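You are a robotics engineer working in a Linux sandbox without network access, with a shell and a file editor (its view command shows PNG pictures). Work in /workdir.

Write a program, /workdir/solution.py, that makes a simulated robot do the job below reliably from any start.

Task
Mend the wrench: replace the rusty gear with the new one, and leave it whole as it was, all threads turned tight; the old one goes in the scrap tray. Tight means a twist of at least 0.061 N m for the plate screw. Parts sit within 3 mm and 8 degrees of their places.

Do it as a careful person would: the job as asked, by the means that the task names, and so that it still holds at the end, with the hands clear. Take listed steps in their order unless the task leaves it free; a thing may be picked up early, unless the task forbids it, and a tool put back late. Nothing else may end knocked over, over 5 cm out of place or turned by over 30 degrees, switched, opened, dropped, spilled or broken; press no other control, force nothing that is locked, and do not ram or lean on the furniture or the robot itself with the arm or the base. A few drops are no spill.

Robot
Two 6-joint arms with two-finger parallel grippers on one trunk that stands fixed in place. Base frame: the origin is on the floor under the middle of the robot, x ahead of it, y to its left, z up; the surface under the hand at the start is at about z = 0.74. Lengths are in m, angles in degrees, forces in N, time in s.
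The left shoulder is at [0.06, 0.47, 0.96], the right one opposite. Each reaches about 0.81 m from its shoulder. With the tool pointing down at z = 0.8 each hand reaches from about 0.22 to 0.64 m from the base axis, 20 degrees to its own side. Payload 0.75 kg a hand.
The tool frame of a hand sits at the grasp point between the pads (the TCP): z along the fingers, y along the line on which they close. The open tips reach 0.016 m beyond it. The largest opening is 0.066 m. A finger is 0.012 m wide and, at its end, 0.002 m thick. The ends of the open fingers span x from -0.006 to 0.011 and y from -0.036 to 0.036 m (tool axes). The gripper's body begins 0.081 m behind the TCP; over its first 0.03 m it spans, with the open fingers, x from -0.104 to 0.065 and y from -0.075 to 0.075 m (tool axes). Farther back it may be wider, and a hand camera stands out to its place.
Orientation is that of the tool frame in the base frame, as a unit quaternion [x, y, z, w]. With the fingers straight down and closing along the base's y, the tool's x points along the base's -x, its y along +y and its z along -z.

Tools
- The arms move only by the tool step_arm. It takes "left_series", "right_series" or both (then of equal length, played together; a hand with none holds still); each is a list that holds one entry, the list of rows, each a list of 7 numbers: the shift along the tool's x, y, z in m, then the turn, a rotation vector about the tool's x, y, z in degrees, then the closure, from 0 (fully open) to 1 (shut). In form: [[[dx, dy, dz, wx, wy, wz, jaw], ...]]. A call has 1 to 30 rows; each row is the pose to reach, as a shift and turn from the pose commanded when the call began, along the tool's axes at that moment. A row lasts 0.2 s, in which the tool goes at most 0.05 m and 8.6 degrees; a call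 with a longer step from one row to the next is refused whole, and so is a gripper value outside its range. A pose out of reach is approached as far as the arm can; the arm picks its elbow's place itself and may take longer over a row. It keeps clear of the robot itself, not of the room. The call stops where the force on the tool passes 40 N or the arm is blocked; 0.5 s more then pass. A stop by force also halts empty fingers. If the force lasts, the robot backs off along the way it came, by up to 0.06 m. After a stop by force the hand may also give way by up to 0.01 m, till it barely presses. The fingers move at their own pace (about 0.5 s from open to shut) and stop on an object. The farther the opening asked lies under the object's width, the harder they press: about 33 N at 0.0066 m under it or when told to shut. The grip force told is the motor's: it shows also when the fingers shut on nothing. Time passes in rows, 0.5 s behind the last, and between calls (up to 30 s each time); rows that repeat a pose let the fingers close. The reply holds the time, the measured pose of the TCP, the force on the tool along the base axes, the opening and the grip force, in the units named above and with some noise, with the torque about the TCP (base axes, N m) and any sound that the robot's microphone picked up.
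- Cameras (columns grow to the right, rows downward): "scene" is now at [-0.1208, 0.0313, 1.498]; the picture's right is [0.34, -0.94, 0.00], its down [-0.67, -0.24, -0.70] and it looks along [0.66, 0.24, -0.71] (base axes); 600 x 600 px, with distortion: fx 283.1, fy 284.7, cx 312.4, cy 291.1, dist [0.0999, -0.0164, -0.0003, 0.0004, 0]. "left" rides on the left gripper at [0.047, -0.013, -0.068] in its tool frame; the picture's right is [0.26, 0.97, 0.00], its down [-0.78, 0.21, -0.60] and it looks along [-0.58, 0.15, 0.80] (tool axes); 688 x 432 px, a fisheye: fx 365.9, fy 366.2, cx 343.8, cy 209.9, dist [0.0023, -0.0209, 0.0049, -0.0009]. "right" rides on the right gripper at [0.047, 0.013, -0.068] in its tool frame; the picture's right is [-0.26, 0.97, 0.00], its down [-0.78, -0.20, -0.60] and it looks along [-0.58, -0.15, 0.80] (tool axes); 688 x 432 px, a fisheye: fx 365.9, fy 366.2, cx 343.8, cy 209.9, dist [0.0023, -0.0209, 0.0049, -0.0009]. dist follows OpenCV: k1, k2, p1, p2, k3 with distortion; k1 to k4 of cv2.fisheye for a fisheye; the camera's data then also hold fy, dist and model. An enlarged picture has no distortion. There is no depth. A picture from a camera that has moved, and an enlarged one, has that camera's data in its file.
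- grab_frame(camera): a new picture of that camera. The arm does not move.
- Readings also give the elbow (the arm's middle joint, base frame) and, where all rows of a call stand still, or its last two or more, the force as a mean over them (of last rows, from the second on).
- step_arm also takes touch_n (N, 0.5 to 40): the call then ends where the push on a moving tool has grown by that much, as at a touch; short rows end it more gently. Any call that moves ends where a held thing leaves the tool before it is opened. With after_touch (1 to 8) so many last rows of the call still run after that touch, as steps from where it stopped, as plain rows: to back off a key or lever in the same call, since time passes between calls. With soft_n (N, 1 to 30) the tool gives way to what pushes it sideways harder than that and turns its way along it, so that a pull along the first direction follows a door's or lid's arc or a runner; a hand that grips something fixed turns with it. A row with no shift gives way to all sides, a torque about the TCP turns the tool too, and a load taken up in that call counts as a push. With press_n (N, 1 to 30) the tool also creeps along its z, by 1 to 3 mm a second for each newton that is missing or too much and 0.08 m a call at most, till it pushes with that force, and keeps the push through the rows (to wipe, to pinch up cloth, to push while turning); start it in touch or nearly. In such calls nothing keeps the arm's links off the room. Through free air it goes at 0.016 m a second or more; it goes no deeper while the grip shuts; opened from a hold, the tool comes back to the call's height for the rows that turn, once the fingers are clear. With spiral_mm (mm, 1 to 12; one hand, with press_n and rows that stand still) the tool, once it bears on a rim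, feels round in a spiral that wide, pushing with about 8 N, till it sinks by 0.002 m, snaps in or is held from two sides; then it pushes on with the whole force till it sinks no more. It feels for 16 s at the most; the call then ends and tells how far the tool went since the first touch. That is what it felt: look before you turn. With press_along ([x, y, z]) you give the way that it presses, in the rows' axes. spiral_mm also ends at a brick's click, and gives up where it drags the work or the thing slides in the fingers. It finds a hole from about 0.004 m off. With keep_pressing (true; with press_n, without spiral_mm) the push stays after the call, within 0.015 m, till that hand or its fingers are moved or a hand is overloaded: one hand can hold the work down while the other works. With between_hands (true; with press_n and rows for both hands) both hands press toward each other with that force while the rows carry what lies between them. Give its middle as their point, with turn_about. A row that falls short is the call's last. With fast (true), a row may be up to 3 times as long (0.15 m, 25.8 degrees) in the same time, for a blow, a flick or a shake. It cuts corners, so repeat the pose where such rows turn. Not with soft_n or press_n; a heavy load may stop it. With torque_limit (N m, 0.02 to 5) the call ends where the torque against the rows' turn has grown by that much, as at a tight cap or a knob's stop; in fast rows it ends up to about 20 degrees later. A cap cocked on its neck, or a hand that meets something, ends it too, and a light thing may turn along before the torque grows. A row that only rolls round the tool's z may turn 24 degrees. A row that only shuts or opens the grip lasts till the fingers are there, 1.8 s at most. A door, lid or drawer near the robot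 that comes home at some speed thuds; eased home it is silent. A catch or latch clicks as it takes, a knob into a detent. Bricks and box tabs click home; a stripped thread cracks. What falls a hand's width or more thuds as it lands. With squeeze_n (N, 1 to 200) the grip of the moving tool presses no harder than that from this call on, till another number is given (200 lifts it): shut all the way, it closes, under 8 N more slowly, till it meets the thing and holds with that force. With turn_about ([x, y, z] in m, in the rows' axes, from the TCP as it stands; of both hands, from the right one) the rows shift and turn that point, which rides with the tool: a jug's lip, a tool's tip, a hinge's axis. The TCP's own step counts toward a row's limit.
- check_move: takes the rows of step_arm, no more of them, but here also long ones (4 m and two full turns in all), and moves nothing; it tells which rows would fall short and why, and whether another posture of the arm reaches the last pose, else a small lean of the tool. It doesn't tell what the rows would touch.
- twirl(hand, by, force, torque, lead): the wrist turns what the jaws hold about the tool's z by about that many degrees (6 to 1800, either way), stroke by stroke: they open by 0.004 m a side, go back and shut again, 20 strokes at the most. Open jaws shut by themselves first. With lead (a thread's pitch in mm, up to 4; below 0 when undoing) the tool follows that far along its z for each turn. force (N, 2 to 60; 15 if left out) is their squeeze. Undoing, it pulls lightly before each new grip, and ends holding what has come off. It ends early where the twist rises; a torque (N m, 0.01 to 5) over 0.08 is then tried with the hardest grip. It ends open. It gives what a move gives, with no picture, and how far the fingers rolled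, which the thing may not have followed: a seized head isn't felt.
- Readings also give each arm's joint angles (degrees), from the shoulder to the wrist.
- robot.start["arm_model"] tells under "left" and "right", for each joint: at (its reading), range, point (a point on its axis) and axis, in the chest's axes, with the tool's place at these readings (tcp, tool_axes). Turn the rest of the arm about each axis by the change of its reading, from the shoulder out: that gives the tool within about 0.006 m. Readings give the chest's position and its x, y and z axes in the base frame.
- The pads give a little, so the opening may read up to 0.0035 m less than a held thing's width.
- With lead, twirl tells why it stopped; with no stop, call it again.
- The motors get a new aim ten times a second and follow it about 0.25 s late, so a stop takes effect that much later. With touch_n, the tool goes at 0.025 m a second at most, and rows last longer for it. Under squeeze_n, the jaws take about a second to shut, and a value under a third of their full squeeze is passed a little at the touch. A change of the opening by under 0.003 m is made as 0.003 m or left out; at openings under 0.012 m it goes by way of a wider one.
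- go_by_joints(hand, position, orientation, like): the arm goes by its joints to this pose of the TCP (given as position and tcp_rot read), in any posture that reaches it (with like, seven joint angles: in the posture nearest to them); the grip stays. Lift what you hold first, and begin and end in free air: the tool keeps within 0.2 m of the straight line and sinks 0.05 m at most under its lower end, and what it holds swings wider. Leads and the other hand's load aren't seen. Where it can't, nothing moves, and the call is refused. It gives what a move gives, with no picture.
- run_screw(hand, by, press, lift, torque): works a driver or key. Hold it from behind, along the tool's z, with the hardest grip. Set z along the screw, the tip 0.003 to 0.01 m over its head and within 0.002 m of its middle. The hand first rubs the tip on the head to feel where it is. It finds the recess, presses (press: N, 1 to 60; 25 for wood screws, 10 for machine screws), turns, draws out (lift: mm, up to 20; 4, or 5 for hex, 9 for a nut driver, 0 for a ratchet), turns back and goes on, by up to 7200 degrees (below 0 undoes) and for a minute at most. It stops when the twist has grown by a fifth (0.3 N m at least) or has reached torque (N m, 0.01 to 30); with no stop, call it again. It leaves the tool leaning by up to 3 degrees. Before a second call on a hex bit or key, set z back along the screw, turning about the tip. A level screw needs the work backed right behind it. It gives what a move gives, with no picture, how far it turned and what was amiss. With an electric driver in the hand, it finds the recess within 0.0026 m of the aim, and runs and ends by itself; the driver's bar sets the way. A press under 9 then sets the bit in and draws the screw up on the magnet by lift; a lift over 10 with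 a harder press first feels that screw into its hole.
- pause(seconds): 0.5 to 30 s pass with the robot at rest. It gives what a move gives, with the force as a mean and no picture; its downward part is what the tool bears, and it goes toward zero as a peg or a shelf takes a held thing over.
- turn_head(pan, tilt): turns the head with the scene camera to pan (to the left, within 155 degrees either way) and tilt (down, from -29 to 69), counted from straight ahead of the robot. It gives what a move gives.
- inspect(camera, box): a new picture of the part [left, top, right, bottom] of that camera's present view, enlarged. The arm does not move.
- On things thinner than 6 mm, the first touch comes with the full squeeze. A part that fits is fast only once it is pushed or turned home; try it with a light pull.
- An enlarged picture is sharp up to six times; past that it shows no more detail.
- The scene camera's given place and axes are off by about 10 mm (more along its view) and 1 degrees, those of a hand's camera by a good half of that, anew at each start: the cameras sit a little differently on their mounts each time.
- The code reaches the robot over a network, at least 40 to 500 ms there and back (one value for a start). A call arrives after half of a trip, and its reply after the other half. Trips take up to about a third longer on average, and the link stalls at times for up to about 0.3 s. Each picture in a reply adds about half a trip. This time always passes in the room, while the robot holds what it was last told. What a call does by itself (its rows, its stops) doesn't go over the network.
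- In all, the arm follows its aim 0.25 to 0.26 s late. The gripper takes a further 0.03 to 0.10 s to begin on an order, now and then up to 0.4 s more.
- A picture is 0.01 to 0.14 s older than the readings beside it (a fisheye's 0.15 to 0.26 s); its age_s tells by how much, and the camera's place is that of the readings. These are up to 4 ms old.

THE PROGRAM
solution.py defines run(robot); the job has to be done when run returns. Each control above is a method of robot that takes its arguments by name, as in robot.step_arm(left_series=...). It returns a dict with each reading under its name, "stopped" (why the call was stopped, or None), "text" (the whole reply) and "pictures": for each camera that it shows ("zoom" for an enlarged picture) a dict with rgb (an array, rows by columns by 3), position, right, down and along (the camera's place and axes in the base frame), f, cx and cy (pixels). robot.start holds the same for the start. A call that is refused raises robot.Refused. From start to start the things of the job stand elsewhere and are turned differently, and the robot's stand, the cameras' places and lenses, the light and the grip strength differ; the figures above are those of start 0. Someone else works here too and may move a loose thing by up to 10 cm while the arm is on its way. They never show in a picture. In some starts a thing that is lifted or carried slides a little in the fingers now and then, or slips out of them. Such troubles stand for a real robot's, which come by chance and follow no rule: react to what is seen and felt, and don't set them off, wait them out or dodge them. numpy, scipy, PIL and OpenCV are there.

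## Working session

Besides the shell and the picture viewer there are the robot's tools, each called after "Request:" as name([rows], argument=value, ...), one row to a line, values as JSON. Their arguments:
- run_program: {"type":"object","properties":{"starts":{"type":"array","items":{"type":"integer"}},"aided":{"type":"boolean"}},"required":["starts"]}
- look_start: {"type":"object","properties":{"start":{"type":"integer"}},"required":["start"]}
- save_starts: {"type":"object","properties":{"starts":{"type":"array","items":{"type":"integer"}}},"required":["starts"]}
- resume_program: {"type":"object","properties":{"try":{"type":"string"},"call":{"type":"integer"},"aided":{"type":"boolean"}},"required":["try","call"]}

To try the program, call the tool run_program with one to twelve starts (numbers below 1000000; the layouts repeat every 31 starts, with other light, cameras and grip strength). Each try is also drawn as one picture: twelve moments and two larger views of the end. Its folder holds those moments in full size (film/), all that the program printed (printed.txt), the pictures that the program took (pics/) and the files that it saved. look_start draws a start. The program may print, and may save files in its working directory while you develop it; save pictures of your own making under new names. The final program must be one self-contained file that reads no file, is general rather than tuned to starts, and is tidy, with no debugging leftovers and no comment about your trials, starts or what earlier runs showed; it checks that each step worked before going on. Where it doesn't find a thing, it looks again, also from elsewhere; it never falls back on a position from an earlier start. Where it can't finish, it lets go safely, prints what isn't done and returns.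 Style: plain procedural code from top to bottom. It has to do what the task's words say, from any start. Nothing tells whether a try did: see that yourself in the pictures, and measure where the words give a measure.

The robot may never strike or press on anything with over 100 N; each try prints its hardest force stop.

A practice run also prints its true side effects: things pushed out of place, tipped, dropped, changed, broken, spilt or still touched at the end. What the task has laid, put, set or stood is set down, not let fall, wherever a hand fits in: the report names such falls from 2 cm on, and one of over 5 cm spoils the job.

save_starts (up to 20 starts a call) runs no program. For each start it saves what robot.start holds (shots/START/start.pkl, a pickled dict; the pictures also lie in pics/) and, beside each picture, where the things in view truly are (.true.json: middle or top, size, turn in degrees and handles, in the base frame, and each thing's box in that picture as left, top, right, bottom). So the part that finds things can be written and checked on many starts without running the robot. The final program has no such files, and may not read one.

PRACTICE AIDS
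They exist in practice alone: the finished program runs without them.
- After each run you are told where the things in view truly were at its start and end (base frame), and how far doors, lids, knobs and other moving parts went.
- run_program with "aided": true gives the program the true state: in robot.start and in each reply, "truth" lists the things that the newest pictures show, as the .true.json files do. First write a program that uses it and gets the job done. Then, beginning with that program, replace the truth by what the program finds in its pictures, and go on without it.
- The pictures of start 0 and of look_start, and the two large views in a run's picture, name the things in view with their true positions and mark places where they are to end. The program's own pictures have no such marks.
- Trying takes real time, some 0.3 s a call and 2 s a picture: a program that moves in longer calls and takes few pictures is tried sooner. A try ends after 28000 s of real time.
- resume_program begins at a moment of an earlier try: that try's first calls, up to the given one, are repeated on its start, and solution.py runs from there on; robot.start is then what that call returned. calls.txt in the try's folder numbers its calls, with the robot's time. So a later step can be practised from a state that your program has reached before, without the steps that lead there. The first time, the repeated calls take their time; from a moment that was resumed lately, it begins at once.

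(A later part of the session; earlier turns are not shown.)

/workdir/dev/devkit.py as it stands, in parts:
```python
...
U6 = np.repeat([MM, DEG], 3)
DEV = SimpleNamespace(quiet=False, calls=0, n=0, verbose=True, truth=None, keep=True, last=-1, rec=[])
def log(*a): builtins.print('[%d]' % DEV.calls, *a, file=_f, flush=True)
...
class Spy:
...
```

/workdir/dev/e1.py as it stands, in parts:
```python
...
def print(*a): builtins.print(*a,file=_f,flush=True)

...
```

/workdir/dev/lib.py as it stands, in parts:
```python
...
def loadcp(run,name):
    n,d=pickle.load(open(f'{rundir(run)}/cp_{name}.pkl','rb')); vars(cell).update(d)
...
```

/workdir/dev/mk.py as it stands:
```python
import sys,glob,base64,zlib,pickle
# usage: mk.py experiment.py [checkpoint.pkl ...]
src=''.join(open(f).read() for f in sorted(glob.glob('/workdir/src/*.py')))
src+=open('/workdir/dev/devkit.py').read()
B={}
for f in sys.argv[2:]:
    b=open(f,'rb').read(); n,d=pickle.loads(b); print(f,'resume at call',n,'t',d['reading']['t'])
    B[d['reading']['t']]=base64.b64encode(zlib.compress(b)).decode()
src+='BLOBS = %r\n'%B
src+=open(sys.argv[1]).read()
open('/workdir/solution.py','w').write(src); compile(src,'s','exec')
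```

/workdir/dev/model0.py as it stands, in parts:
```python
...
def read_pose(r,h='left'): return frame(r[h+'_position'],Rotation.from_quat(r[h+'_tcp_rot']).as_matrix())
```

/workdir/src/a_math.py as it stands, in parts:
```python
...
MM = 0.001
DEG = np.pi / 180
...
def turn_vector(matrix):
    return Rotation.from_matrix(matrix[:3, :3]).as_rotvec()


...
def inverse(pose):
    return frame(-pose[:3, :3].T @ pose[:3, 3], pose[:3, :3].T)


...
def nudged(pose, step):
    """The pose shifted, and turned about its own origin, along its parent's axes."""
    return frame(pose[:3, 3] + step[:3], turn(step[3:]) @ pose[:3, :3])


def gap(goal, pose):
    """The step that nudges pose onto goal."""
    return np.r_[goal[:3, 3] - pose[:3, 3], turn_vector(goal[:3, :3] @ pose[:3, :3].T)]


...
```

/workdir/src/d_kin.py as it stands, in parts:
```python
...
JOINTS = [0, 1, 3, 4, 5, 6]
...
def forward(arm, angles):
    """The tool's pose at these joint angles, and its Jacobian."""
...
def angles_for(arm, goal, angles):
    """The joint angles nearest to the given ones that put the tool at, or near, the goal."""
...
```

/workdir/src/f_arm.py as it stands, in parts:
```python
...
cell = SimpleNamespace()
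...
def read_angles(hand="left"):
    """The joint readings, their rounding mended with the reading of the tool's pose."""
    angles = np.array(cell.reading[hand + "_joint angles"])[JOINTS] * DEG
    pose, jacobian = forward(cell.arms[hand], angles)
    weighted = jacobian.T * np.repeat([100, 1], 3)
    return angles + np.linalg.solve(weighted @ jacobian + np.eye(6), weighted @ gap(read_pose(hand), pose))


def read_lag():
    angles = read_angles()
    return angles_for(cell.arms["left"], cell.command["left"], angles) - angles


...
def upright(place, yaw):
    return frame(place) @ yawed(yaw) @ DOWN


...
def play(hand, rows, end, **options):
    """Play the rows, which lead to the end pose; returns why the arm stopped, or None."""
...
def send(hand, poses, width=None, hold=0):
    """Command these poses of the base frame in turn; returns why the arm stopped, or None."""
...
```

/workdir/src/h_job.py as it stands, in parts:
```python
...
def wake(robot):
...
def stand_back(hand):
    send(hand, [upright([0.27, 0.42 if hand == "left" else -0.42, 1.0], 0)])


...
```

```bash
cd /workdir && ls runs/023_start6 | grep -v "^fit_\|^pic_"; sed -n 80,86p runs/023_start6/calls.txt | cut -c1-400; cat > dev/t31.py <<'E'
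import sys; sys.path.insert(0,'dev')
from lib import *
for run in ('023_start6','023_start0'):
  for cp in ('survey','lever','undone'):
    loadcp(run,cp); raw=np.array(cell.reading['left_joint angles'])[JOINTS]
    print(run,cp,raw,read_angles()/DEG-raw,gap(read_pose(),forward(cell.arms['left'],raw*DEG)[0])/U6)
print(cell.reading['text'])
E
python3 dev/t31.py; sed -n '/===== lever/,$p' runs/023_start0/log.txt | cut -c1-175 | sed -n 8,60p
```

```text
calls.txt
cp_lever.pkl
cp_survey.pkl
cp_undone.pkl
film.png
log.txt
printed.txt
rec.pkl
solution.py
80 128.4 s step_arm
81 129.9 s step_arm
82 131.3 s step_arm
83 132.3 s step_arm
84 136.5 s step_arm
85 140.7 s step_arm
86 142.2 s step_arm
023_start6 survey [ 44.6  55.4  40.7   2.   84.8 136.5] [ 0.    0.02  0.03 -0.01  0.02 -0.01] [-0.17  0.18 -0.33  0.06  0.05 -0.03]
023_start6 lever [33.7 41.9 81.3  1.8 57.2 35.3] [ 0.05 -0.01 -0.01  0.    0.   -0.03] [-0.19 -0.46  0.16 -0.01  0.   -0.11]
023_start6 undone [ 47.2  59.2  34.9   1.8  81.9 138.2] [ 0.   -0.05 -0.03 -0.01 -0.02 -0.01] [ 0.21 -0.2   0.68 -0.09 -0.1  -0.02]
023_start0 survey [ 48.1  44.4  61.9   3.3  72.9 139.3] [0.01 0.04 0.02 0.03 0.01 0.04] [-0.29 -0.01 -0.48  0.05  0.1   0.07]
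023_start0 lever [37.  35.  94.5  4.2 49.8 37.7] [-0.01 -0.03 -0.02 -0.03 -0.01  0.01] [ 0.3  -0.08  0.32  0.01 -0.09  0.01]
023_start0 undone [ 50.3  50.7  51.    3.4  77.5 141.2] [-0.   -0.03  0.   -0.02  0.05 -0.01] [-0.02  0.14  0.26  0.08  0.04 -0.04]
t: 368.7
left_position: [0.4129, 0.027, 0.8439]
left_tcp_rot: [0.717, -0.697, 0.003, 0.029]
left_contact_force: [-10.3, 12.8, -0.5]
left_wrist_torque: [-0.04, -0.11, -0.12]
left_width: 0.066
left_finger_force: 0.0
left_joint angles: [50.3, 50.7, 0.0, 51.0, 3.4, 77.5, 141.2]
left_elbow: [0.2321, 0.2618, 1.1042]
right_position: [0.2686, -0.4173, 0.9989]
right_tcp_rot: [-0.001, 1.0, 0.008, 0.001]
right_contact_force: [4.3, 2.6, 0.6]
right_wrist_torque: [-0.03, -0.04, -0.08]
right_width: 0.066
right_finger_force: 0.0
right_joint angles: [13.3, -26.5, 0.0, 127.3, 0.9, 78.9, 13.0]
right_elbow: [-0.0181, -0.489, 1.2551]
left joints allow a turn about the tool's z of: [310.0, -30.0]
chest position: [-0.0, 0.0001, 0.96]
chest axes: [[1.0, 0.0, 0.0], [0.0, 1.0, 0.0], [0.0, 0.0, 1.0]]
head pan, tilt: [-0.1, 51.9]
[58] glide miss [ 0.9 -2.1  5. ] t 78.5 tool [-13.61 -47.43  65.25   0.31  -0.01 148.4 ] lag [ 0.33  0.13  0.75  0.5  -0.29  0.11] F [2.4, -1.1, 3.5] T [0.02, 0.11, -0.05] w 0
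[59] steer miss [  1.1  -2.8 -11.7] t 79.8 tool [-13.78 -46.75  62.05   0.51   0.12 148.3 ] lag [ 0.35 -0.12  0.58  0.33 -0.6  -0.17] F [-5.19, 6.43, 1.97] T [0.0, 0.1, 0.04] 
[60] steer miss [  0.1  -1.3 -11.8] t 81.1 tool [-12.87 -48.18  62.13   0.11  -0.12 148.3 ] lag [ 0.36 -0.08  0.52  0.37 -0.6  -0.18] F [-3.89, 4.68, 1.95] T [0.08, 0.03, 0.1]
[61] steer miss [-0.3 -0.4 -6.4] t 82.4 tool [-12.52 -49.06  57.24   0.02  -0.19 148.3 ] lag [ 0.33  0.01  0.5   0.43 -0.51 -0.29] F [-3.74, 4.95, 2.25] T [0.12, 0.01, 0.06] w
[62] steer miss [-1.1  0.4 -4.3] t 83.7 tool [-11.75 -49.81  55.1   -0.17  -0.36 148.3 ] lag [ 0.33  0.13  0.48  0.46 -0.26 -0.31] F [-2.67, 3.75, 2.05] T [0.11, -0.01, 0.11] 
[63] steer miss [ 1.5 -1.6  0.5] t 85.0 tool [-14.14 -47.92  50.31   0.35   0.29 148.2 ] lag [ 0.33  0.01  0.25  0.32 -0.54 -0.17] F [-4.42, 5.55, 1.54] T [-0.09, -0.13, 0.11]
[63] >> stroke near screw -320 
[64] roll t 86.3 tool [-14.23 -47.81  50.33   0.39   0.32 148.2 ] lag [ 0.32  0.01  0.26  0.32 -0.59 -0.18] F [-7.64, 9.53, 1.49] T [-0.05, -0.12, 0.12] w 0.0159 0.0
[65] steer miss [ 1.3 -0.8  0.3] t 87.6 tool [-13.95 -48.64  49.97   0.14   0.27 148.1 ] lag [ 0.33 -0.01  0.22  0.18 -0.77 -0.08] F [-8.2, 9.34, 1.95] T [0.12, 0.04, 0.07] w 
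[66] steer miss [0.2 0.  0.6] t 88.9 tool [-12.87 -49.48  49.68   0.03   0.18 148.2 ] lag [ 0.36 -0.22  0.56  0.15 -0.91 -0.05] F [-8.69, 10.59, 1.57] T [-0.04, -0.12, 0.07] w
[67] relax t 89.8 tool [-12.76 -48.94  49.72   0.21   0.16 148.1 ] lag [-0.02 -0.85  1.11  0.43 -0.71 -0.19] F [-3.3, 3.8, 0.7] T [-0.13, 0.03, 0.05] w 0.0159 0.1
[68] roll t 93.9 tool [-11.8  -48.45  49.98   0.01   0.09 107.9 ] lag [ 0.12 -0.71  0.9   0.35 -0.43  0.25] F [0.8, 0.0, 2.3] T [-0.02, -0.22, -0.15] w 0.0072 33.2
[68] >> stroke near screw -320 
[69] roll t 98.0 tool [-12.37 -47.41  49.11   0.19   0.2  149.2 ] lag [ 0.13 -0.69  0.68  0.39 -0.45 -0.56] F [-3.7, 3.4, -0.4] T [-0.05, -0.09, 0.07] w 0.0163 0.1
[70] steer miss [ 0.7 -1.3  1. ] t 99.3 tool [-13.29 -48.14  49.34  -0.03   0.46 148.3 ] lag [ 0.2  -1.53  0.62  0.21 -0.76 -0.27] F [1.3, -1.84, -2.86] T [0.16, 0.04, 0.03] w
[71] steer miss [ 0.1 -1.7  0.9] t 100.6 tool [-12.77 -47.76  49.38   0.07   0.31 148.2 ] lag [ 0.26 -1.61  0.58  0.38 -0.84 -0.25] F [0.9, -1.14, -3.43] T [-0.01, 0.08, 0.1] 
[72] steer miss [-0.9 -0.3  1. ] t 102.0 tool [-11.84 -49.04  49.28  -0.23   0.02 148.2 ] lag [ 0.3  -1.71  0.58  0.45 -0.5  -0.26] F [4.37, -5.2, -3.66] T [0.09, 0.06, 0.08] 
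[73] steer miss [-0.7 -0.5  1. ] t 103.3 tool [-12.02 -48.85  49.29  -0.18   0.06 148.2 ] lag [ 0.36 -1.8   0.54  0.45 -0.48 -0.23] F [0.33, 0.06, -4.68] T [-0.09, -0.1, 0.09]
[74] steer miss [ 0.4 -0.5  1. ] t 104.6 tool [-13.06 -48.89  49.28  -0.09   0.18 148.1 ] lag [ 0.34 -1.86  0.45  0.44 -0.57 -0.25] F [1.46, -1.01, -4.85] T [-0.08, -0.09, 0.0
[75] relax t 105.5 tool [-13.14 -49.03  48.27  -0.22   0.05 148.1 ] lag [-0.04 -0.79  0.77  0.41 -0.15 -0.26] F [8.2, -11.4, -0.3] T [0.13, 0.01, 0.02] w 0.0163 0.2
[76] roll t 109.6 tool [-12.89 -47.33  48.93  -0.02   0.45 107.7 ] lag [ 0.16 -0.78  0.9   0.21 -0.68  0.44] F [5.5, -7.0, 2.6] T [0.08, 0.14, -0.11] w 0.0069 33.0
[76] >> stroke near screw -320 
[77] roll t 113.7 tool [-11.9  -45.95  48.38   0.05   0.31 149.7 ] lag [ 0.27 -0.7   0.63  0.38 -0.46 -0.61] F [3.2, -2.0, 0.1] T [0.03, 0.01, 0.11] w 0.016 0.5
[78] steer miss [ 0.1 -1.9  1.8] t 115.0 tool [-12.66 -47.4   48.48  -0.35   0.51 148.4 ] lag [ 0.4  -1.59  0.51  0.36 -0.67 -0.4 ] F [4.7, -5.08, -3.48] T [0.11, 0.0, 0.09] w
[79] steer miss [-0.1 -0.   0.2] t 116.3 tool [-12.52 -49.21  50.07  -0.73   0.25 148.3 ] lag [ 0.44 -1.55  0.39  0.3  -0.41 -0.39] F [6.71, -7.2, -3.92] T [0.11, 0.08, 0.03] 
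[80] relax t 117.2 tool [-12.5  -49.44  49.54  -0.83   0.22 147.8 ] lag [-0.02 -0.84  0.97  0.33 -0.38  0.07] F [5.2, -5.7, -0.3] T [0.01, 0.07, -0.05] w 0.0159 0.0
[81] roll t 121.3 tool [-12.32 -48.97  50.15  -0.92   0.05 107.6 ] lag [ 0.   -0.6   0.62  0.41 -0.1   0.27] F [1.3, 0.3, -0.1] T [0.04, -0.02, -0.17] w 0.0069 32.9
[81] >> stroke near screw -320 
[82] roll t 125.4 tool [-13.41 -48.91  50.53  -0.84   0.4  149.3 ] lag [-0.   -0.62  0.75  0.18 -0.49 -0.22] F [1.0, -3.6, 0.4] T [0.12, 0.06, 0.14] w 0.0159 0.1
[83] roll t 129.5 tool [-12.39 -48.03  51.06  -0.74   0.37 108.9 ] lag [ 0.11 -0.61  0.84  0.27 -0.64  0.26] F [6.4, -6.2, 3.1] T [0.16, 0.01, -0.14] w 0.0072 33.1
[83] >> stroke near screw -320 
[84] roll t 133.4 tool [-12.89 -47.33  50.06  -0.64   0.47 149.6 ] lag [ 0.12 -0.61  0.63  0.26 -0.58 -0.39] F [-3.8, 5.6, 0.5] T [-0.06, -0.07, 0.11] w 0.0161 0.1
[85] steer miss [-0.2 -1.8  0.3] t 134.7 tool [-12.48 -47.44  49.98  -0.62   0.3  148.6 ] lag [ 0.24 -0.51  0.43  0.37 -0.7  -0.68] F [-6.16, 7.35, 0.82] T [0.05, 0.13, 0.1] w
[86] steer miss [-0.2 -1.4  0.1] t 136.0 tool [-12.41 -47.85  50.17  -0.69   0.22 148.2 ] lag [ 0.35 -0.4   0.24  0.36 -0.66 -0.43] F [-6.12, 8.09, 0.17] T [0.03, 0.12, 0.12] 
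[87] steer miss [-0.4  1.6 -2. ] t 137.3 tool [-12.36 -50.74  52.26  -0.99  -0.08 148.  ] lag [ 0.27 -0.3   0.47  0.36 -0.66 -0.38] F [-7.75, 10.08, 1.12] T [-0.11, 0.01, 0.07
[88] steer miss [-1.3  0.6 -1.8] t 138.6 tool [-11.54 -49.83  52.05  -0.68  -0.42 147.9 ] lag [ 0.29  0.07  0.3   0.49 -0.26 -0.14] F [-3.43, 4.98, 2.16] T [-0.11, -0.02, -0.0
[89] steer miss [-1.1  1.  -0.9] t 139.9 tool [-11.75 -50.21  51.15  -0.7   -0.42 147.8 ] lag [ 0.29  0.22  0.18  0.46 -0.09 -0.02] F [-2.99, 4.25, 2.24] T [0.05, 0.12, -0.03]
[90] relax t 140.8 tool [-12.25 -49.    49.86  -0.51  -0.26 147.9 ] lag [ 0.02 -0.85  0.85  0.39 -0.53 -0.32] F [6.4, -7.4, -0.9] T [0.02, 0.1, 0.02] w 0.0161 0.2
[91] roll t 144.9 tool [-12.24 -49.13  50.26  -0.51  -0.34 107.1 ] lag [-0.01 -0.81  0.84  0.47 -0.53  0.38] F [0.3, 0.4, 1.6] T [0.01, -0.22, -0.14] w 0.007 33.3
[91] >> stroke near screw -320 
[92] roll t 149.2 tool [-12.65 -48.7   49.77  -0.44  -0.19 149.2 ] lag [ 0.01 -0.83  0.78  0.38 -0.59 -0.47] F [-0.9, -0.7, -0.9] T [0.09, -0.01, 0.08] w 0.016 0.0
[93] roll t 153.3 tool [-12.58 -48.4   50.33  -0.5   -0.19 108.5 ] lag [ 0.05 -0.71  0.66  0.35 -0.55  0.29] F [1.9, -1.5, 0.6] T [0.08, -0.07, -0.11] w 0.0068 33.4
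[93] >> stroke near screw -320 
[94] roll t 157.4 tool [-12.96 -47.99  49.85  -0.43  -0.07 149.3 ] lag [ 0.06 -0.72  0.59  0.29 -0.59 -0.59] F [0.7, -1.9, -0.4] T [0.04, 0.13, 0.12] w 0.0159 0.0
[95] steer miss [ 0.3 -0.9 -0.7] t 158.8 tool [-13.02 -48.4   51.05  -0.41   0.01 148.  ] lag [ 0.11 -0.62  0.64  0.34 -0.93 -0.2 ] F [-5.9, 6.45, -0.44] T [-0.02, -0.07, 0.1]
[96] steer miss [ 0.3 -0.9 -0.9] t 160.1 tool [-13.02 -48.4   51.24  -0.42   0.01 148.  ] lag [ 0.16 -0.51  0.46  0.32 -0.73 -0.12] F [-6.77, 8.08, 0.15] T [-0.04, -0.11, 0.06
[97] steer miss [-0.4  0.3 -1. ] t 161.4 tool [-12.38 -49.5   51.33  -0.7   -0.19 148.  ] lag [ 0.2  -0.02  0.32  0.27 -0.5  -0.05] F [-5.88, 7.29, 1.98] T [0.14, 0.03, 0.05] 
[98] steer miss [-0.5  0.5 -0.8] t 162.7 tool [-12.3  -49.69  51.12  -0.74  -0.22 148.  ] lag [ 0.24  0.15  0.16  0.23 -0.34  0.03] F [-6.19, 7.25, 2.08] T [0.12, 0.02, 0.07] 
[99] steer miss [-0.8  0.1  1.5] t 164.0 tool [-11.95 -49.46  48.78  -0.27   0.05 148.  ] lag [ 0.3  -0.33  0.77  0.29 -0.92  0.09] F [-6.94, 8.69, 1.76] T [-0.11, -0.04, -0.0
[100] relax t 164.9 tool [-12.14 -49.27  48.75  -0.21   0.13 148.  ] lag [-0.01 -1.04  1.29  0.27 -0.65 -0.13] F [2.0, -3.0, -1.3] T [-0.1, -0.05, 0.02] w 0.0159 0.1
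[101] roll t 169.0 tool [-12.05 -49.39  49.64  -0.37   0.   107.6 ] lag [-0.01 -0.83  1.07  0.27 -0.43  0.24] F [4.0, -5.2, 0.6] T [0.12, 0.03, -0.13] w 0.0072 33.2
[101] >> stroke near screw -320 
[102] roll t 172.9 tool [-13.22 -47.95  48.18  -0.06   0.19 149.3 ] lag [-0.03 -0.82  0.74  0.32 -0.47 -0.67] F [0.4, -0.7, -0.3] T [-0.05, 0.0, 0.11] w 0.0163 0.1
```

```bash
cd /workdir && cat > dev/x21.py <<'E'
def show(tag):
    q=read_angles(); r=cell.reading; qc=angles_for(cell.arms['left'],cell.command['left'],q)
    log('%-8s'%tag,'cmd',(qc-DEV.q0)[:5]/DEG,'q',(q-DEV.q0)[:5]/DEG,'F',r.get('left_mean force',r['left_contact_force']),'T',r['left_wrist_torque'],'t',r['t'])
def jstep(dq,tag,hold=2):
    arm=cell.arms['left']; qc=angles_for(arm,cell.command['left'],read_angles())
    send('left',[forward(arm,qc+np.array(dq)*DEG)[0]],hold=hold); show(tag)
def run(robot):
    wake(Spy(robot)); stand_back('right')
    send('left',[upright([.46,.05,.87],-45)],16*MM,hold=3)
    DEV.q0=angles_for(cell.arms['left'],cell.command['left'],read_angles()); log(DEV.q0/DEG); show('start')
    for i in range(3): jstep([0]*6,'none')
    for i in range(6): jstep([0.01*(-1)**i,0,0,0,0,0],'tiny')
    for i in range(6): jstep([0,0,0,0,0,5*(-1)**i],'roll5')
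    for s in (1,1,1,1,1,-1,-1,-1,-1,-1,-1,-1,-1,-1,-1,1,1,1,1,1): jstep([0,.3*s,0,0,0,0],'shoulder')
    for s in (1,1,1,1,1,-1,-1,-1,-1,-1,-1,-1,-1,-1,-1,1,1,1,1,1): jstep([0,0,.3*s,0,0,0],'elbow')
    for s in (1,1,1,1,-1,-1,-1,-1,-1,-1,-1,-1,1,1,1,1): jstep([0,0,0,0,.3*s,0],'wrist')
    for s in (1,-2,2,-2,1): jstep([0,.7*s,0,0,0,0],'shoulder')
E
python3 dev/mk.py dev/x21.py
```

```text
(no output)
```

Request:
run_program(starts=[6], aided=true)

```text
start 6: the program ran to its end; ended at 113 s after 78 calls; force stops 0; side effects: none; picture: runs/024_start6/film.png
truly, at the start (base frame, m): gear middle [0.543, 0.065, 0.779], turned -179.0 degrees; ratchet cover plate middle [0.465, 0.07, 0.786], turned -90.0 degrees; plate screw middle [0.453, 0.038, 0.78], turned -90.0 degrees; plate screw middle [0.477, 0.038, 0.78], turned -90.0 degrees; red reversing lever middle [0.465, 0.05, 0.791], turned -90.0 degrees; rusty gear middle [0.465, 0.088, 0.785], turned -90.0 degrees; scrap tray top [0.54, 0.303, 0.756], turned -90.0 degrees; wrench body middle [0.465, -0.031, 0.766], turned -90.0 degrees; scrap tray middle [0.54, 0.303, 0.766], turned -90.0 degrees; blue work board middle [0.5, 0.018, 0.767], turned -90.0 degrees; yellow t-handle hex key middle [0.52, -0.277, 0.811], turned -90.0 degrees
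truly, at the end (base frame, m): gear middle [0.543, 0.065, 0.779], turned -179.0 degrees; ratchet cover plate middle [0.465, 0.07, 0.786], turned -90.0 degrees; plate screw middle [0.453, 0.038, 0.78], turned -90.0 degrees; plate screw middle [0.477, 0.038, 0.78], turned -90.0 degrees; red reversing lever middle [0.465, 0.05, 0.791], turned -90.0 degrees; rusty gear middle [0.465, 0.088, 0.785], turned -90.0 degrees; scrap tray top [0.54, 0.303, 0.756], turned -90.0 degrees; wrench body middle [0.465, -0.031, 0.766], turned -90.0 degrees; blue work board middle [0.5, 0.018, 0.767], turned -90.0 degrees; scrap tray middle [0.54, 0.303, 0.766], turned -90.0 degrees; wrench leaflet middle [0.775, -0.034, 0.873], turned -91.0 degrees; yellow t-handle hex key middle [0.52, -0.277, 0.811], turned -90.0 degrees
```

```bash
cd /workdir && cut -c1-150 runs/024_start6/log.txt
```

```text
[2] [46.39 55.2  37.15 -0.   87.69  1.35]
[2] start    cmd [0. 0. 0. 0. 0.] q [-0.11  1.01 -1.67 -0.21  0.91] F [-11.25, 11.9, -0.68] T [-0.1, -0.07, 0.12] t 5.1
[3] none     cmd [-0. -0.  0.  0. -0.] q [-0.11  1.01 -1.67 -0.21  0.91] F [-12.84, 13.19, -0.78] T [-0.06, -0.03, 0.11] t 6.5
[4] none     cmd [-0. -0.  0.  0. -0.] q [-0.11  1.01 -1.67 -0.21  0.91] F [-12.87, 13.46, -1.05] T [-0.06, -0.06, 0.08] t 8.0
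[5] none     cmd [-0. -0.  0.  0. -0.] q [-0.11  1.01 -1.67 -0.21  0.91] F [-12.45, 13.19, -0.8] T [-0.06, -0.04, 0.13] t 9.4
[6] tiny     cmd [ 0.01 -0.    0.    0.   -0.  ] q [-0.12  1.09 -1.92 -0.18  1.04] F [-5.85, 5.83, 0.4] T [0.03, 0.11, 0.1] t 10.8
[7] tiny     cmd [-0. -0.  0.  0. -0.] q [-0.11  1.11 -1.95 -0.21  1.13] F [-5.96, 6.32, -0.3] T [-0.13, -0.05, 0.13] t 12.3
[8] tiny     cmd [ 0.01 -0.    0.    0.   -0.  ] q [-0.11  1.11 -1.95 -0.21  1.13] F [-6.6, 6.41, -0.16] T [-0.13, -0.06, 0.05] t 13.7
[9] tiny     cmd [-0. -0.  0.  0. -0.] q [-0.11  1.11 -1.95 -0.21  1.13] F [-6.35, 6.44, -0.64] T [-0.07, -0.07, 0.04] t 15.1
[10] tiny     cmd [ 0.01 -0.    0.    0.   -0.  ] q [-0.11  1.11 -1.95 -0.21  1.13] F [-6.32, 6.93, -0.6] T [-0.07, -0.04, 0.08] t 16.5
[11] tiny     cmd [-0. -0.  0.  0. -0.] q [-0.11  1.11 -1.95 -0.21  1.13] F [-6.17, 6.46, -0.94] T [-0.08, -0.03, 0.06] t 17.9
[12] roll5    cmd [ 0. -0.  0.  0. -0.] q [-0.13  1.09 -1.05 -0.28  0.65] F [2.5, -1.59, -0.76] T [-0.1, -0.06, -0.11] t 19.3
[13] roll5    cmd [ 0. -0.  0.  0. -0.] q [-0.13  1.05 -1.27 -0.31  0.61] F [3.09, -3.61, 0.31] T [-0.13, -0.04, 0.09] t 20.7
[14] roll5    cmd [ 0. -0.  0.  0. -0.] q [-0.12  1.08 -1.32 -0.39  0.77] F [-0.04, 0.48, -0.79] T [-0.15, -0.07, -0.06] t 22.1
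[15] roll5    cmd [ 0. -0.  0.  0. -0.] q [-0.11  1.08 -1.37 -0.42  0.99] F [-4.58, 5.25, -0.94] T [-0.05, 0.02, 0.11] t 23.5
[16] roll5    cmd [ 0. -0.  0.  0. -0.] q [-0.12  1.04 -0.77 -0.44  0.33] F [5.11, -4.98, -0.55] T [-0.13, -0.02, -0.09] t 25.0
[17] roll5    cmd [ 0. -0.  0.  0. -0.] q [-0.14  1.05 -0.74 -0.37  0.35] F [7.95, -8.08, 0.36] T [0.12, 0.05, 0.1] t 26.3
[18] shoulder cmd [ 0.   0.3  0.   0.  -0. ] q [-0.12  1.06 -1.05 -0.17  0.83] F [-2.33, 2.59, -0.53] T [0.01, -0.05, 0.1] t 27.8
[19] shoulder cmd [ 0.   0.6  0.   0.  -0. ] q [-0.12  1.11 -1.24 -0.2   1.11] F [0.54, -0.67, 0.94] T [-0.05, -0.08, -0.02] t 29.2
[20] shoulder cmd [ 0.   0.9  0.   0.  -0. ] q [-0.13  1.04 -0.4  -0.18  0.11] F [3.99, -4.59, 1.95] T [0.11, 0.06, 0.0] t 30.6
[21] shoulder cmd [ 0.   1.2  0.   0.  -0. ] q [-0.12  1.04 -0.4  -0.22  0.2 ] F [-3.68, 3.88, 1.74] T [0.1, 0.02, 0.0] t 32.0
[22] shoulder cmd [ 0.   1.5  0.   0.  -0. ] q [-0.11  1.63 -0.57 -0.27  0.64] F [-11.52, 13.08, -0.54] T [-0.13, -0.02, -0.09] t 33.4
[23] shoulder cmd [ 0.   1.2  0.   0.  -0. ] q [-0.11  1.69 -1.27 -0.34  1.  ] F [-12.34, 13.65, -0.36] T [-0.12, -0.04, -0.09] t 34.8
[24] shoulder cmd [ 0.   0.9  0.   0.  -0. ] q [-0.09  1.7  -1.37 -0.4   0.77] F [3.37, -2.68, 1.26] T [0.07, 0.13, -0.03] t 36.2
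[25] shoulder cmd [ 0.   0.6  0.   0.  -0. ] q [-0.1   1.73 -1.42 -0.4   0.8 ] F [4.78, -4.21, 0.17] T [0.05, 0.12, -0.05] t 37.6
[26] shoulder cmd [ 0.   0.3  0.   0.  -0. ] q [-0.11  1.76 -1.95 -0.4   1.25] F [-3.7, 3.95, -0.89] T [0.11, 0.04, -0.05] t 39.0
[27] shoulder cmd [ 0. -0.  0.  0. -0.] q [-0.1   1.77 -2.75 -0.4   1.74] F [-4.52, 5.72, -1.02] T [0.14, 0.04, -0.01] t 40.4
[28] shoulder cmd [ 0.  -0.3  0.   0.  -0. ] q [-0.11  1.78 -2.46 -0.3   1.42] F [0.89, -1.08, -1.43] T [-0.03, -0.09, -0.03] t 41.8
[29] shoulder cmd [ 0.  -0.6  0.   0.  -0. ] q [-0.12  1.39 -1.35 -0.29  0.43] F [14.14, -14.15, -0.92] T [0.03, 0.08, -0.05] t 43.3
[30] shoulder cmd [ 0.  -0.9  0.  -0.  -0. ] q [-0.13  1.39 -1.94 -0.3   1.26] F [-1.68, 2.15, -3.92] T [-0.12, -0.01, -0.08] t 44.7
[31] shoulder cmd [ 0.  -1.2  0.  -0.  -0. ] q [-0.13  0.8  -1.25 -0.23  0.42] F [10.95, -11.32, -1.23] T [0.01, -0.04, 0.0] t 46.1
[32] shoulder cmd [ 0.   -1.5   0.01 -0.   -0.  ] q [-0.15  0.81 -1.64 -0.19  1.02] F [4.76, -4.52, -2.57] T [0.06, 0.12, -0.07] t 47.5
[33] shoulder cmd [ 0.   -1.2   0.01 -0.   -0.  ] q [-0.12  0.81 -1.46 -0.2   0.42] F [14.5, -14.41, -0.56] T [0.04, 0.08, -0.06] t 48.9
[34] shoulder cmd [ 0.   -0.9   0.01 -0.   -0.  ] q [-0.13  0.78 -0.62 -0.21 -0.13] F [14.01, -14.47, -0.8] T [0.13, 0.07, -0.04] t 50.3
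[35] shoulder cmd [ 0.   -0.6   0.01 -0.   -0.  ] q [-0.11  0.78 -0.38 -0.21 -0.09] F [12.54, -13.13, -0.91] T [0.14, 0.03, -0.05] t 51.7
[36] shoulder cmd [ 0.   -0.3   0.01 -0.   -0.  ] q [-0.13  0.82 -1.35 -0.25  1.01] F [-8.04, 9.09, -1.69] T [-0.12, -0.03, -0.07] t 53.1
[37] shoulder cmd [ 0.   -0.    0.01 -0.   -0.  ] q [-0.13  0.79 -1.28 -0.21  0.59] F [6.47, -6.1, 1.5] T [0.07, 0.17, -0.08] t 54.5
[38] elbow    cmd [ 0.   -0.    0.31 -0.   -0.  ] q [-0.11  0.8  -1.28 -0.26  0.87] F [-0.94, 1.29, 0.24] T [-0.06, -0.1, -0.06] t 55.9
[39] elbow    cmd [ 0.   -0.    0.61 -0.   -0.  ] q [-0.11  0.77 -0.48 -0.28  0.8 ] F [-1.53, 2.66, -0.18] T [-0.06, -0.08, -0.07] t 57.3
[40] elbow    cmd [ 0.   -0.    0.91 -0.   -0.  ] q [-0.08  0.76  0.2  -0.27  0.17] F [8.13, -7.84, 1.06] T [0.09, 0.06, -0.07] t 58.7
[41] elbow    cmd [ 0.   -0.    1.21 -0.   -0.  ] q [-0.11  0.77  0.25 -0.3   0.84] F [-3.52, 3.6, -0.67] T [0.08, 0.0, -0.02] t 60.1
[42] elbow    cmd [ 0.   -0.    1.51 -0.   -0.  ] q [-0.12  0.74  0.3  -0.29  0.51] F [2.73, -2.37, 1.16] T [0.11, 0.06, -0.07] t 61.5
[43] elbow    cmd [ 0.   -0.    1.21 -0.   -0.  ] q [-0.11  0.77 -0.14 -0.27  1.06] F [-9.53, 10.65, -1.11] T [-0.07, -0.1, -0.06] t 62.9
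[44] elbow    cmd [ 0.   -0.    0.91 -0.   -0.  ] q [-0.12  0.78 -0.14 -0.21  0.55] F [5.35, -4.48, 1.01] T [0.11, 0.06, -0.06] t 64.4
[45] elbow    cmd [ 0.   -0.    0.61 -0.   -0.  ] q [-0.11  0.8  -0.28 -0.23  0.87] F [-8.72, 9.66, -1.81] T [-0.04, -0.09, -0.05] t 65.8
[46] elbow    cmd [ 0.   -0.    0.31 -0.   -0.  ] q [-0.12  0.78 -1.35 -0.27  1.21] F [-9.34, 10.1, -0.25] T [0.02, 0.17, -0.03] t 67.2
[47] elbow    cmd [ 0.   -0.    0.01 -0.   -0.  ] q [-0.13  0.78 -1.35 -0.3   1.11] F [-5.75, 6.71, 0.02] T [-0.04, 0.06, -0.07] t 68.6
[48] elbow    cmd [ 0.   -0.   -0.29 -0.   -0.  ] q [-0.12  0.82 -1.72 -0.3   0.82] F [-0.51, 0.97, 0.81] T [0.02, -0.03, -0.06] t 70.0
[49] elbow    cmd [ 0.   -0.   -0.59 -0.   -0.  ] q [-0.12  1.01 -2.73 -0.3   1.34] F [-8.96, 9.63, -0.43] T [0.0, 0.14, -0.05] t 71.5
[50] elbow    cmd [ 0.   -0.   -0.89 -0.   -0.  ] q [-0.11  1.02 -2.76 -0.37  1.28] F [-5.33, 6.05, -0.16] T [0.03, 0.1, -0.03] t 72.9
[51] elbow    cmd [ 0.   -0.   -1.19 -0.   -0.  ] q [-0.1   1.   -3.26 -0.41  1.23] F [-6.52, 7.54, -0.26] T [0.05, 0.1, -0.09] t 74.3
[52] elbow    cmd [ 0.   -0.   -1.49 -0.   -0.  ] q [-0.11  0.99 -3.04 -0.42  0.81] F [4.0, -3.54, 1.31] T [0.03, 0.13, -0.05] t 75.7
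[53] elbow    cmd [ 0.   -0.   -1.19 -0.   -0.  ] q [-0.13  1.01 -2.83 -0.39  1.02] F [1.54, -1.0, 0.41] T [0.09, 0.05, -0.1] t 77.1
[54] elbow    cmd [ 0.   -0.   -0.89 -0.   -0.  ] q [-0.13  0.98 -1.85 -0.42  0.36] F [8.55, -8.39, 1.33] T [0.12, 0.03, -0.09] t 78.6
[55] elbow    cmd [ 0.   -0.   -0.59 -0.   -0.  ] q [-0.12  1.   -1.88 -0.19  0.47] F [4.4, -4.31, 0.41] T [-0.07, -0.12, -0.09] t 80.0
[56] elbow    cmd [ 0.   -0.   -0.29 -0.   -0.  ] q [-0.13  0.99 -1.54 -0.19  0.95] F [-6.94, 7.37, -1.26] T [-0.07, -0.1, -0.06] t 81.5
[57] elbow    cmd [ 0.   -0.    0.01 -0.   -0.  ] q [-0.14  0.98 -1.02 -0.17  0.36] F [6.12, -5.71, 0.98] T [0.12, 0.03, -0.08] t 82.9
[58] wrist    cmd [ 0.   -0.    0.01 -0.    0.3 ] q [-0.1   1.   -1.77 -0.24  1.49] F [-10.77, 11.3, -0.89] T [-0.05, -0.14, -0.02] t 84.3
[59] wrist    cmd [ 0.   -0.    0.01 -0.    0.6 ] q [-0.11  0.98 -0.83 -0.25  0.85] F [8.04, -7.86, 1.43] T [0.12, 0.07, -0.07] t 85.7
[60] wrist    cmd [ 0.   -0.    0.01 -0.    0.9 ] q [-0.14  0.96 -1.53 -0.47  1.87] F [-4.47, 5.38, -0.69] T [-0.07, 0.04, -0.09] t 87.1
[61] wrist    cmd [ 0.   -0.    0.01 -0.    1.2 ] q [-0.12  1.   -1.37 -0.29  1.71] F [4.69, -4.51, 1.14] T [0.09, 0.02, -0.09] t 88.6
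[62] wrist    cmd [ 0.   -0.    0.01 -0.    0.9 ] q [-0.1   0.97 -1.95 -0.28  2.33] F [-11.25, 11.64, -1.0] T [-0.05, -0.13, -0.04] t 90.0
[63] wrist    cmd [ 0.   -0.    0.01 -0.    0.6 ] q [-0.11  1.28 -2.66 -0.33  2.45] F [-10.03, 11.68, -0.4] T [-0.11, -0.01, -0.08] t 91.4
[64] wrist    cmd [ 0.   -0.    0.01 -0.    0.3 ] q [-0.11  1.41 -2.91 -0.4   2.27] F [-11.06, 11.92, -0.82] T [-0.11, -0.08, -0.08] t 92.8
[65] wrist    cmd [ 0.   -0.01  0.01 -0.   -0.01] q [-0.11  1.37 -2.84 -0.39  1.75] F [1.29, -0.84, 1.97] T [0.07, 0.09, -0.09] t 94.2
[66] wrist    cmd [ 0.   -0.01  0.01 -0.   -0.31] q [-0.1   1.39 -1.75 -0.38  0.63] F [8.44, -8.23, 1.05] T [0.04, 0.11, -0.09] t 95.6
[67] wrist    cmd [ 0.   -0.01  0.01 -0.   -0.61] q [-0.13  1.37 -1.35 -0.36  0.05] F [10.2, -10.34, 0.3] T [0.14, 0.04, -0.05] t 97.0
[68] wrist    cmd [ 0.   -0.01  0.01 -0.   -0.91] q [-0.11  1.38 -1.34 -0.4  -0.15] F [9.24, -9.25, 0.02] T [0.14, 0.01, -0.03] t 98.4
[69] wrist    cmd [ 0.   -0.01  0.01 -0.   -1.21] q [-0.12  1.37 -1.29 -0.27 -0.4 ] F [10.37, -10.38, 0.08] T [0.15, 0.01, -0.06] t 99.8
[70] wrist    cmd [ 0.   -0.01  0.01 -0.   -0.91] q [-0.11  1.38 -1.06 -0.3  -0.47] F [11.41, -11.71, 0.41] T [0.08, 0.06, -0.04] t 101.2
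[71] wrist    cmd [ 0.   -0.01  0.01 -0.   -0.61] q [-0.11  1.36 -1.05 -0.42  0.13] F [-2.57, 3.66, -2.38] T [-0.11, -0.02, -0.04] t 102.7
[72] wrist    cmd [ 0.   -0.01  0.01 -0.   -0.31] q [-0.13  1.37 -1.07 -0.32  0.1 ] F [8.46, -8.92, -0.14] T [0.09, 0.02, -0.02] t 104.0
[73] wrist    cmd [ 0.   -0.01  0.01 -0.   -0.01] q [-0.11  1.37 -1.07 -0.38  0.39] F [5.77, -5.56, -0.92] T [-0.07, 0.06, -0.1] t 105.4
[74] shoulder cmd [ 0.    0.69  0.01 -0.   -0.01] q [-0.1   1.37 -0.66 -0.18  0.12] F [4.86, -4.61, 0.79] T [0.08, 0.0, -0.06] t 106.8
[75] shoulder cmd [ 0.   -0.71  0.01 -0.   -0.01] q [-0.11  1.23 -0.97 -0.28  0.62] F [6.06, -5.44, -2.3] T [-0.06, -0.07, -0.08] t 108.3
[76] shoulder cmd [ 0.    0.69  0.01 -0.   -0.01] q [-0.13  1.17 -0.77 -0.31  0.25] F [2.87, -2.02, 0.97] T [0.02, 0.09, -0.11] t 109.7
[77] shoulder cmd [ 0.   -0.71  0.01 -0.   -0.01] q [-0.13  1.17 -1.87 -0.28  0.99] F [7.31, -6.81, -0.61] T [0.06, 0.13, -0.07] t 111.2
[78] shoulder cmd [ 0.   -0.01  0.01 -0.   -0.01] q [-0.12  1.17 -1.4  -0.41  0.6 ] F [9.37, -8.96, 1.15] T [0.05, 0.09, -0.06] t 112.6
```

```bash
cd /workdir && cat > dev/x22.py <<'E'
def series(tag,dqs,n=8,**opt):
    arm=cell.arms['left']; Q=[]
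    for i in range(n):
        qc=angles_for(arm,cell.command['left'],read_angles())
        P=[forward(arm,qc+(-1)**i*np.array(dq)*DEG)[0] for dq in dqs]; P+=P[-1:]*2
        S=[inverse(cell.command['left'])@p for p in P]
        play('left',[np.r_[s[:3,3],turn_vector(s)/DEG] for s in S],P[-1],**opt)
        Q.append((read_angles()-DEV.q0)/DEG)
    Q=np.array(Q); log('%-12s'%tag,'q4',Q[:,4],'q3',Q[:,3],'q2',Q[:,2])
def run(robot):
    wake(Spy(robot)); stand_back('right')
    send('left',[upright([.46,.05,.87],-45)],16*MM,hold=3)
    DEV.q0=angles_for(cell.arms['left'],cell.command['left'],read_angles()); log(DEV.q0/DEG)
    e0=np.eye(6)[0]; e5=np.eye(6)[5]
    for d in (.01,.02,.04,.08,.16): series('one %g'%d,[e0*d])
    for d in (.005,.01,.02): series('ten %g'%d,[e0*d*k for k in range(1,11)])
    series('big+tiny',[e0*.2,e0*.21])
    series('there+back',[e0*.2,e0*0])
    for d in (.05,.2,1): series('roll %g'%d,[e5*d])
    series('touch',[e0*.2],touch_n=40)
    series('one .01',[e0*.01])
E
python3 dev/mk.py dev/x22.py
```

```text
(no output)
```

Request:
run_program(starts=[6], aided=true)

```text
start 6: the program ran to its end; ended at 221 s after 122 calls; force stops 0; side effects: none; picture: runs/025_start6/film.png
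truly, at the start (base frame, m): gear middle [0.543, 0.065, 0.779], turned -179.0 degrees; ratchet cover plate middle [0.465, 0.07, 0.786], turned -90.0 degrees; plate screw middle [0.453, 0.038, 0.78], turned -90.0 degrees; plate screw middle [0.477, 0.038, 0.78], turned -90.0 degrees; red reversing lever middle [0.465, 0.05, 0.791], turned -90.0 degrees; rusty gear middle [0.465, 0.088, 0.785], turned -90.0 degrees; scrap tray top [0.54, 0.303, 0.756], turned -90.0 degrees; wrench body middle [0.465, -0.031, 0.766], turned -90.0 degrees; scrap tray middle [0.54, 0.303, 0.766], turned -90.0 degrees; blue work board middle [0.5, 0.018, 0.767], turned -90.0 degrees; yellow t-handle hex key middle [0.52, -0.277, 0.811], turned -90.0 degrees
truly, at the end (base frame, m): gear middle [0.543, 0.065, 0.779], turned -179.0 degrees; ratchet cover plate middle [0.465, 0.07, 0.786], turned -90.0 degrees; plate screw middle [0.453, 0.038, 0.78], turned -90.0 degrees; plate screw middle [0.477, 0.038, 0.78], turned -90.0 degrees; red reversing lever middle [0.465, 0.05, 0.791], turned -90.0 degrees; rusty gear middle [0.465, 0.088, 0.785], turned -90.0 degrees; scrap tray top [0.54, 0.303, 0.756], turned -90.0 degrees; wrench body middle [0.465, -0.031, 0.766], turned -90.0 degrees; blue work board middle [0.5, 0.018, 0.767], turned -90.0 degrees; scrap tray middle [0.54, 0.303, 0.766], turned -90.0 degrees; wrench leaflet middle [0.775, -0.034, 0.873], turned -91.0 degrees; yellow t-handle hex key middle [0.52, -0.277, 0.811], turned -90.0 degrees
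```

```bash
cd /workdir && cut -c1-200 runs/025_start6/log.txt
```

```text
[2] [46.39 55.2  37.15 -0.   87.69  1.35]
[10] one 0.01     q4 [0.42 0.42 0.59 0.76 0.76 0.7  0.7  0.7 ] q3 [-0.19 -0.19 -0.19 -0.2  -0.2  -0.2  -0.2  -0.2 ] q2 [-0.86 -0.86 -1.01 -1.28 -1.28 -1.27 -1.27 -1.27]
[18] one 0.02     q4 [0.7  0.7  0.7  0.7  0.7  0.23 0.23 0.6 ] q3 [-0.2  -0.2  -0.2  -0.2  -0.2  -0.22 -0.22 -0.2 ] q2 [-1.27 -1.27 -1.27 -1.27 -1.27 -0.76 -0.76 -0.74]
[26] one 0.04     q4 [0.6  0.52 0.52 0.52 0.52 0.52 0.52 0.91] q3 [-0.2  -0.21 -0.21 -0.21 -0.21 -0.21 -0.21 -0.21] q2 [-0.74 -0.85 -0.85 -0.85 -0.85 -0.85 -0.85 -1.47]
[34] one 0.08     q4 [1.01 0.88 0.88 0.88 0.88 0.88 0.68 0.63] q3 [-0.19 -0.23 -0.23 -0.23 -0.23 -0.23 -0.2  -0.18] q2 [-1.67 -1.67 -1.67 -1.67 -1.67 -1.67 -1.69 -1.44]
[42] one 0.16     q4 [0.64 0.51 0.66 0.66 0.62 0.56 0.43 0.43] q3 [-0.23 -0.21 -0.17 -0.17 -0.21 -0.19 -0.28 -0.28] q2 [-1.44 -1.14 -1.12 -1.11 -1.07 -0.92 -0.75 -0.75]
[50] ten 0.005    q4 [0.64 0.63 0.73 0.52 0.58 0.78 1.04 0.81] q3 [-0.29 -0.28 -0.3  -0.27 -0.27 -0.27 -0.29 -0.28] q2 [-0.75 -0.76 -1.13 -1.06 -1.07 -1.08 -1.73 -1.18]
[58] ten 0.01     q4 [0.71 0.52 0.83 0.55 0.63 0.63 0.31 0.65] q3 [-0.28 -0.28 -0.3  -0.27 -0.26 -0.26 -0.33 -0.26] q2 [-1.09 -1.06 -1.25 -0.75 -0.86 -0.86 -0.88 -0.94]
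[66] ten 0.02     q4 [0.71 0.76 0.31 0.32 0.65 0.41 0.04 0.26] q3 [-0.28 -0.3  -0.28 -0.28 -0.26 -0.28 -0.3  -0.3 ] q2 [-1.26 -1.23 -0.67 -0.66 -0.97 -0.96 -0.14 -0.14]
[74] big+tiny     q4 [0.22 0.26 0.02 0.12 0.26 0.26 0.23 0.06] q3 [-0.3  -0.3  -0.29 -0.29 -0.29 -0.29 -0.3  -0.3 ] q2 [-0.09 -0.14 -0.03 -0.14 -0.13 -0.13 -0.08 -0.11]
[82] there+back   q4 [ 0.05  0.1   0.2  -0.06  0.42  0.42  0.28 -0.22] q3 [-0.3  -0.25 -0.28 -0.25 -0.23 -0.23 -0.25 -0.23] q2 [-0.08 -0.17 -0.18 -0.09 -0.48 -0.49 -0.45  0.22]
[90] roll 0.05    q4 [-0.22 -0.22 -0.22 -0.08 -0.08 -0.08 -0.08 -0.08] q3 [-0.23 -0.23 -0.23 -0.26 -0.26 -0.26 -0.26 -0.26] q2 [0.22 0.22 0.22 0.2  0.2  0.2  0.2  0.2 ]
[98] roll 0.2     q4 [-0.08 -0.08 -0.08 -0.08  0.13  0.13  0.43  0.43] q3 [-0.26 -0.26 -0.26 -0.26 -0.21 -0.21 -0.26 -0.26] q2 [ 0.2   0.2   0.2   0.2   0.22  0.22 -0.24 -0.24]
[106] roll 1       q4 [ 0.78  1.16  1.08  0.56  0.58 -0.14  0.49  0.89] q3 [-0.2  -0.27 -0.29 -0.36 -0.43 -0.4  -0.33 -0.28] q2 [-0.93 -1.43 -1.39 -0.75 -0.74  0.28 -0.2  -0.62]
[114] touch        q4 [1.02 0.8  0.31 0.84 0.84 0.83 1.05 0.64] q3 [-0.28 -0.26 -0.3  -0.3  -0.3  -0.3  -0.27 -0.29] q2 [-1.08 -1.09 -0.47 -0.95 -0.95 -0.96 -1.23 -0.96]
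[122] one .01      q4 [0.64 0.64 0.64 0.64 0.64 0.64 0.64 0.59] q3 [-0.29 -0.29 -0.29 -0.29 -0.29 -0.29 -0.29 -0.3 ] q2 [-0.96 -0.96 -0.96 -0.96 -0.96 -0.96 -0.96 -0.92]
```

```bash
cd /workdir && cat > dev/x22.py <<'E'
def series(tag,dqs,n=12,hold=2,**opt):
    arm=cell.arms['left']; Q=[]
    for i in range(n):
        qc=angles_for(arm,cell.command['left'],read_angles())
        if tag.startswith('c '): P=[nudged(cell.command['left'],(-1)**i*np.array(dq)*U6) for dq in dqs]
        else: P=[forward(arm,qc+(-1)**i*np.array(dq)*DEG)[0] for dq in dqs]
        P+=P[-1:]*hold
        S=[inverse(cell.command['left'])@p for p in P]
        play('left',[np.r_[s[:3,3],turn_vector(s)/DEG] for s in S],P[-1],**opt)
        Q.append(-read_lag()/DEG)
    Q=np.array(Q); log('%-16s'%tag,'rms step',np.sqrt(np.mean(np.diff(Q,axis=0)**2,0))[2:5],'q4',Q[:,4])
def run(robot):
    wake(Spy(robot)); stand_back('right')
    send('left',[upright([.46,.05,.87],-45)],16*MM,hold=3)
    e=np.eye(6)
    series('roll1',[e[5]])
    series('roll1+tiny',[e[5],e[5]*1.05])
    series('roll1+3tiny',[e[5]*(1+.05*k) for k in range(4)])
    series('roll 10x.1',[e[5]*.1*k for k in range(1,11)])
    series('roll1 hold8',[e[5]],hold=8)
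    series('roll20+tiny',[e[5]*8,e[5]*16,e[5]*16.05])
    series('sh.3',[e[1]*.3])
    series('sh.3+tiny',[e[1]*.29,e[1]*.3])
    series('sh 3x.1',[e[1]*.1*k for k in (1,2,3)])
    series('base.3',[e[0]*.3])
    series('c z3',[e[2]*3])
    series('c z6',[e[2]*6])
    series('c z1.5',[e[2]*1.5])
    series('c z 4x1.5',[e[2]*1.5*k for k in (1,2,3,4)])
    series('wrist.3',[e[4]*.3])
    series('wrist.15',[e[4]*.15])
E
python3 dev/mk.py dev/x22.py
```

```text
(no output)
```

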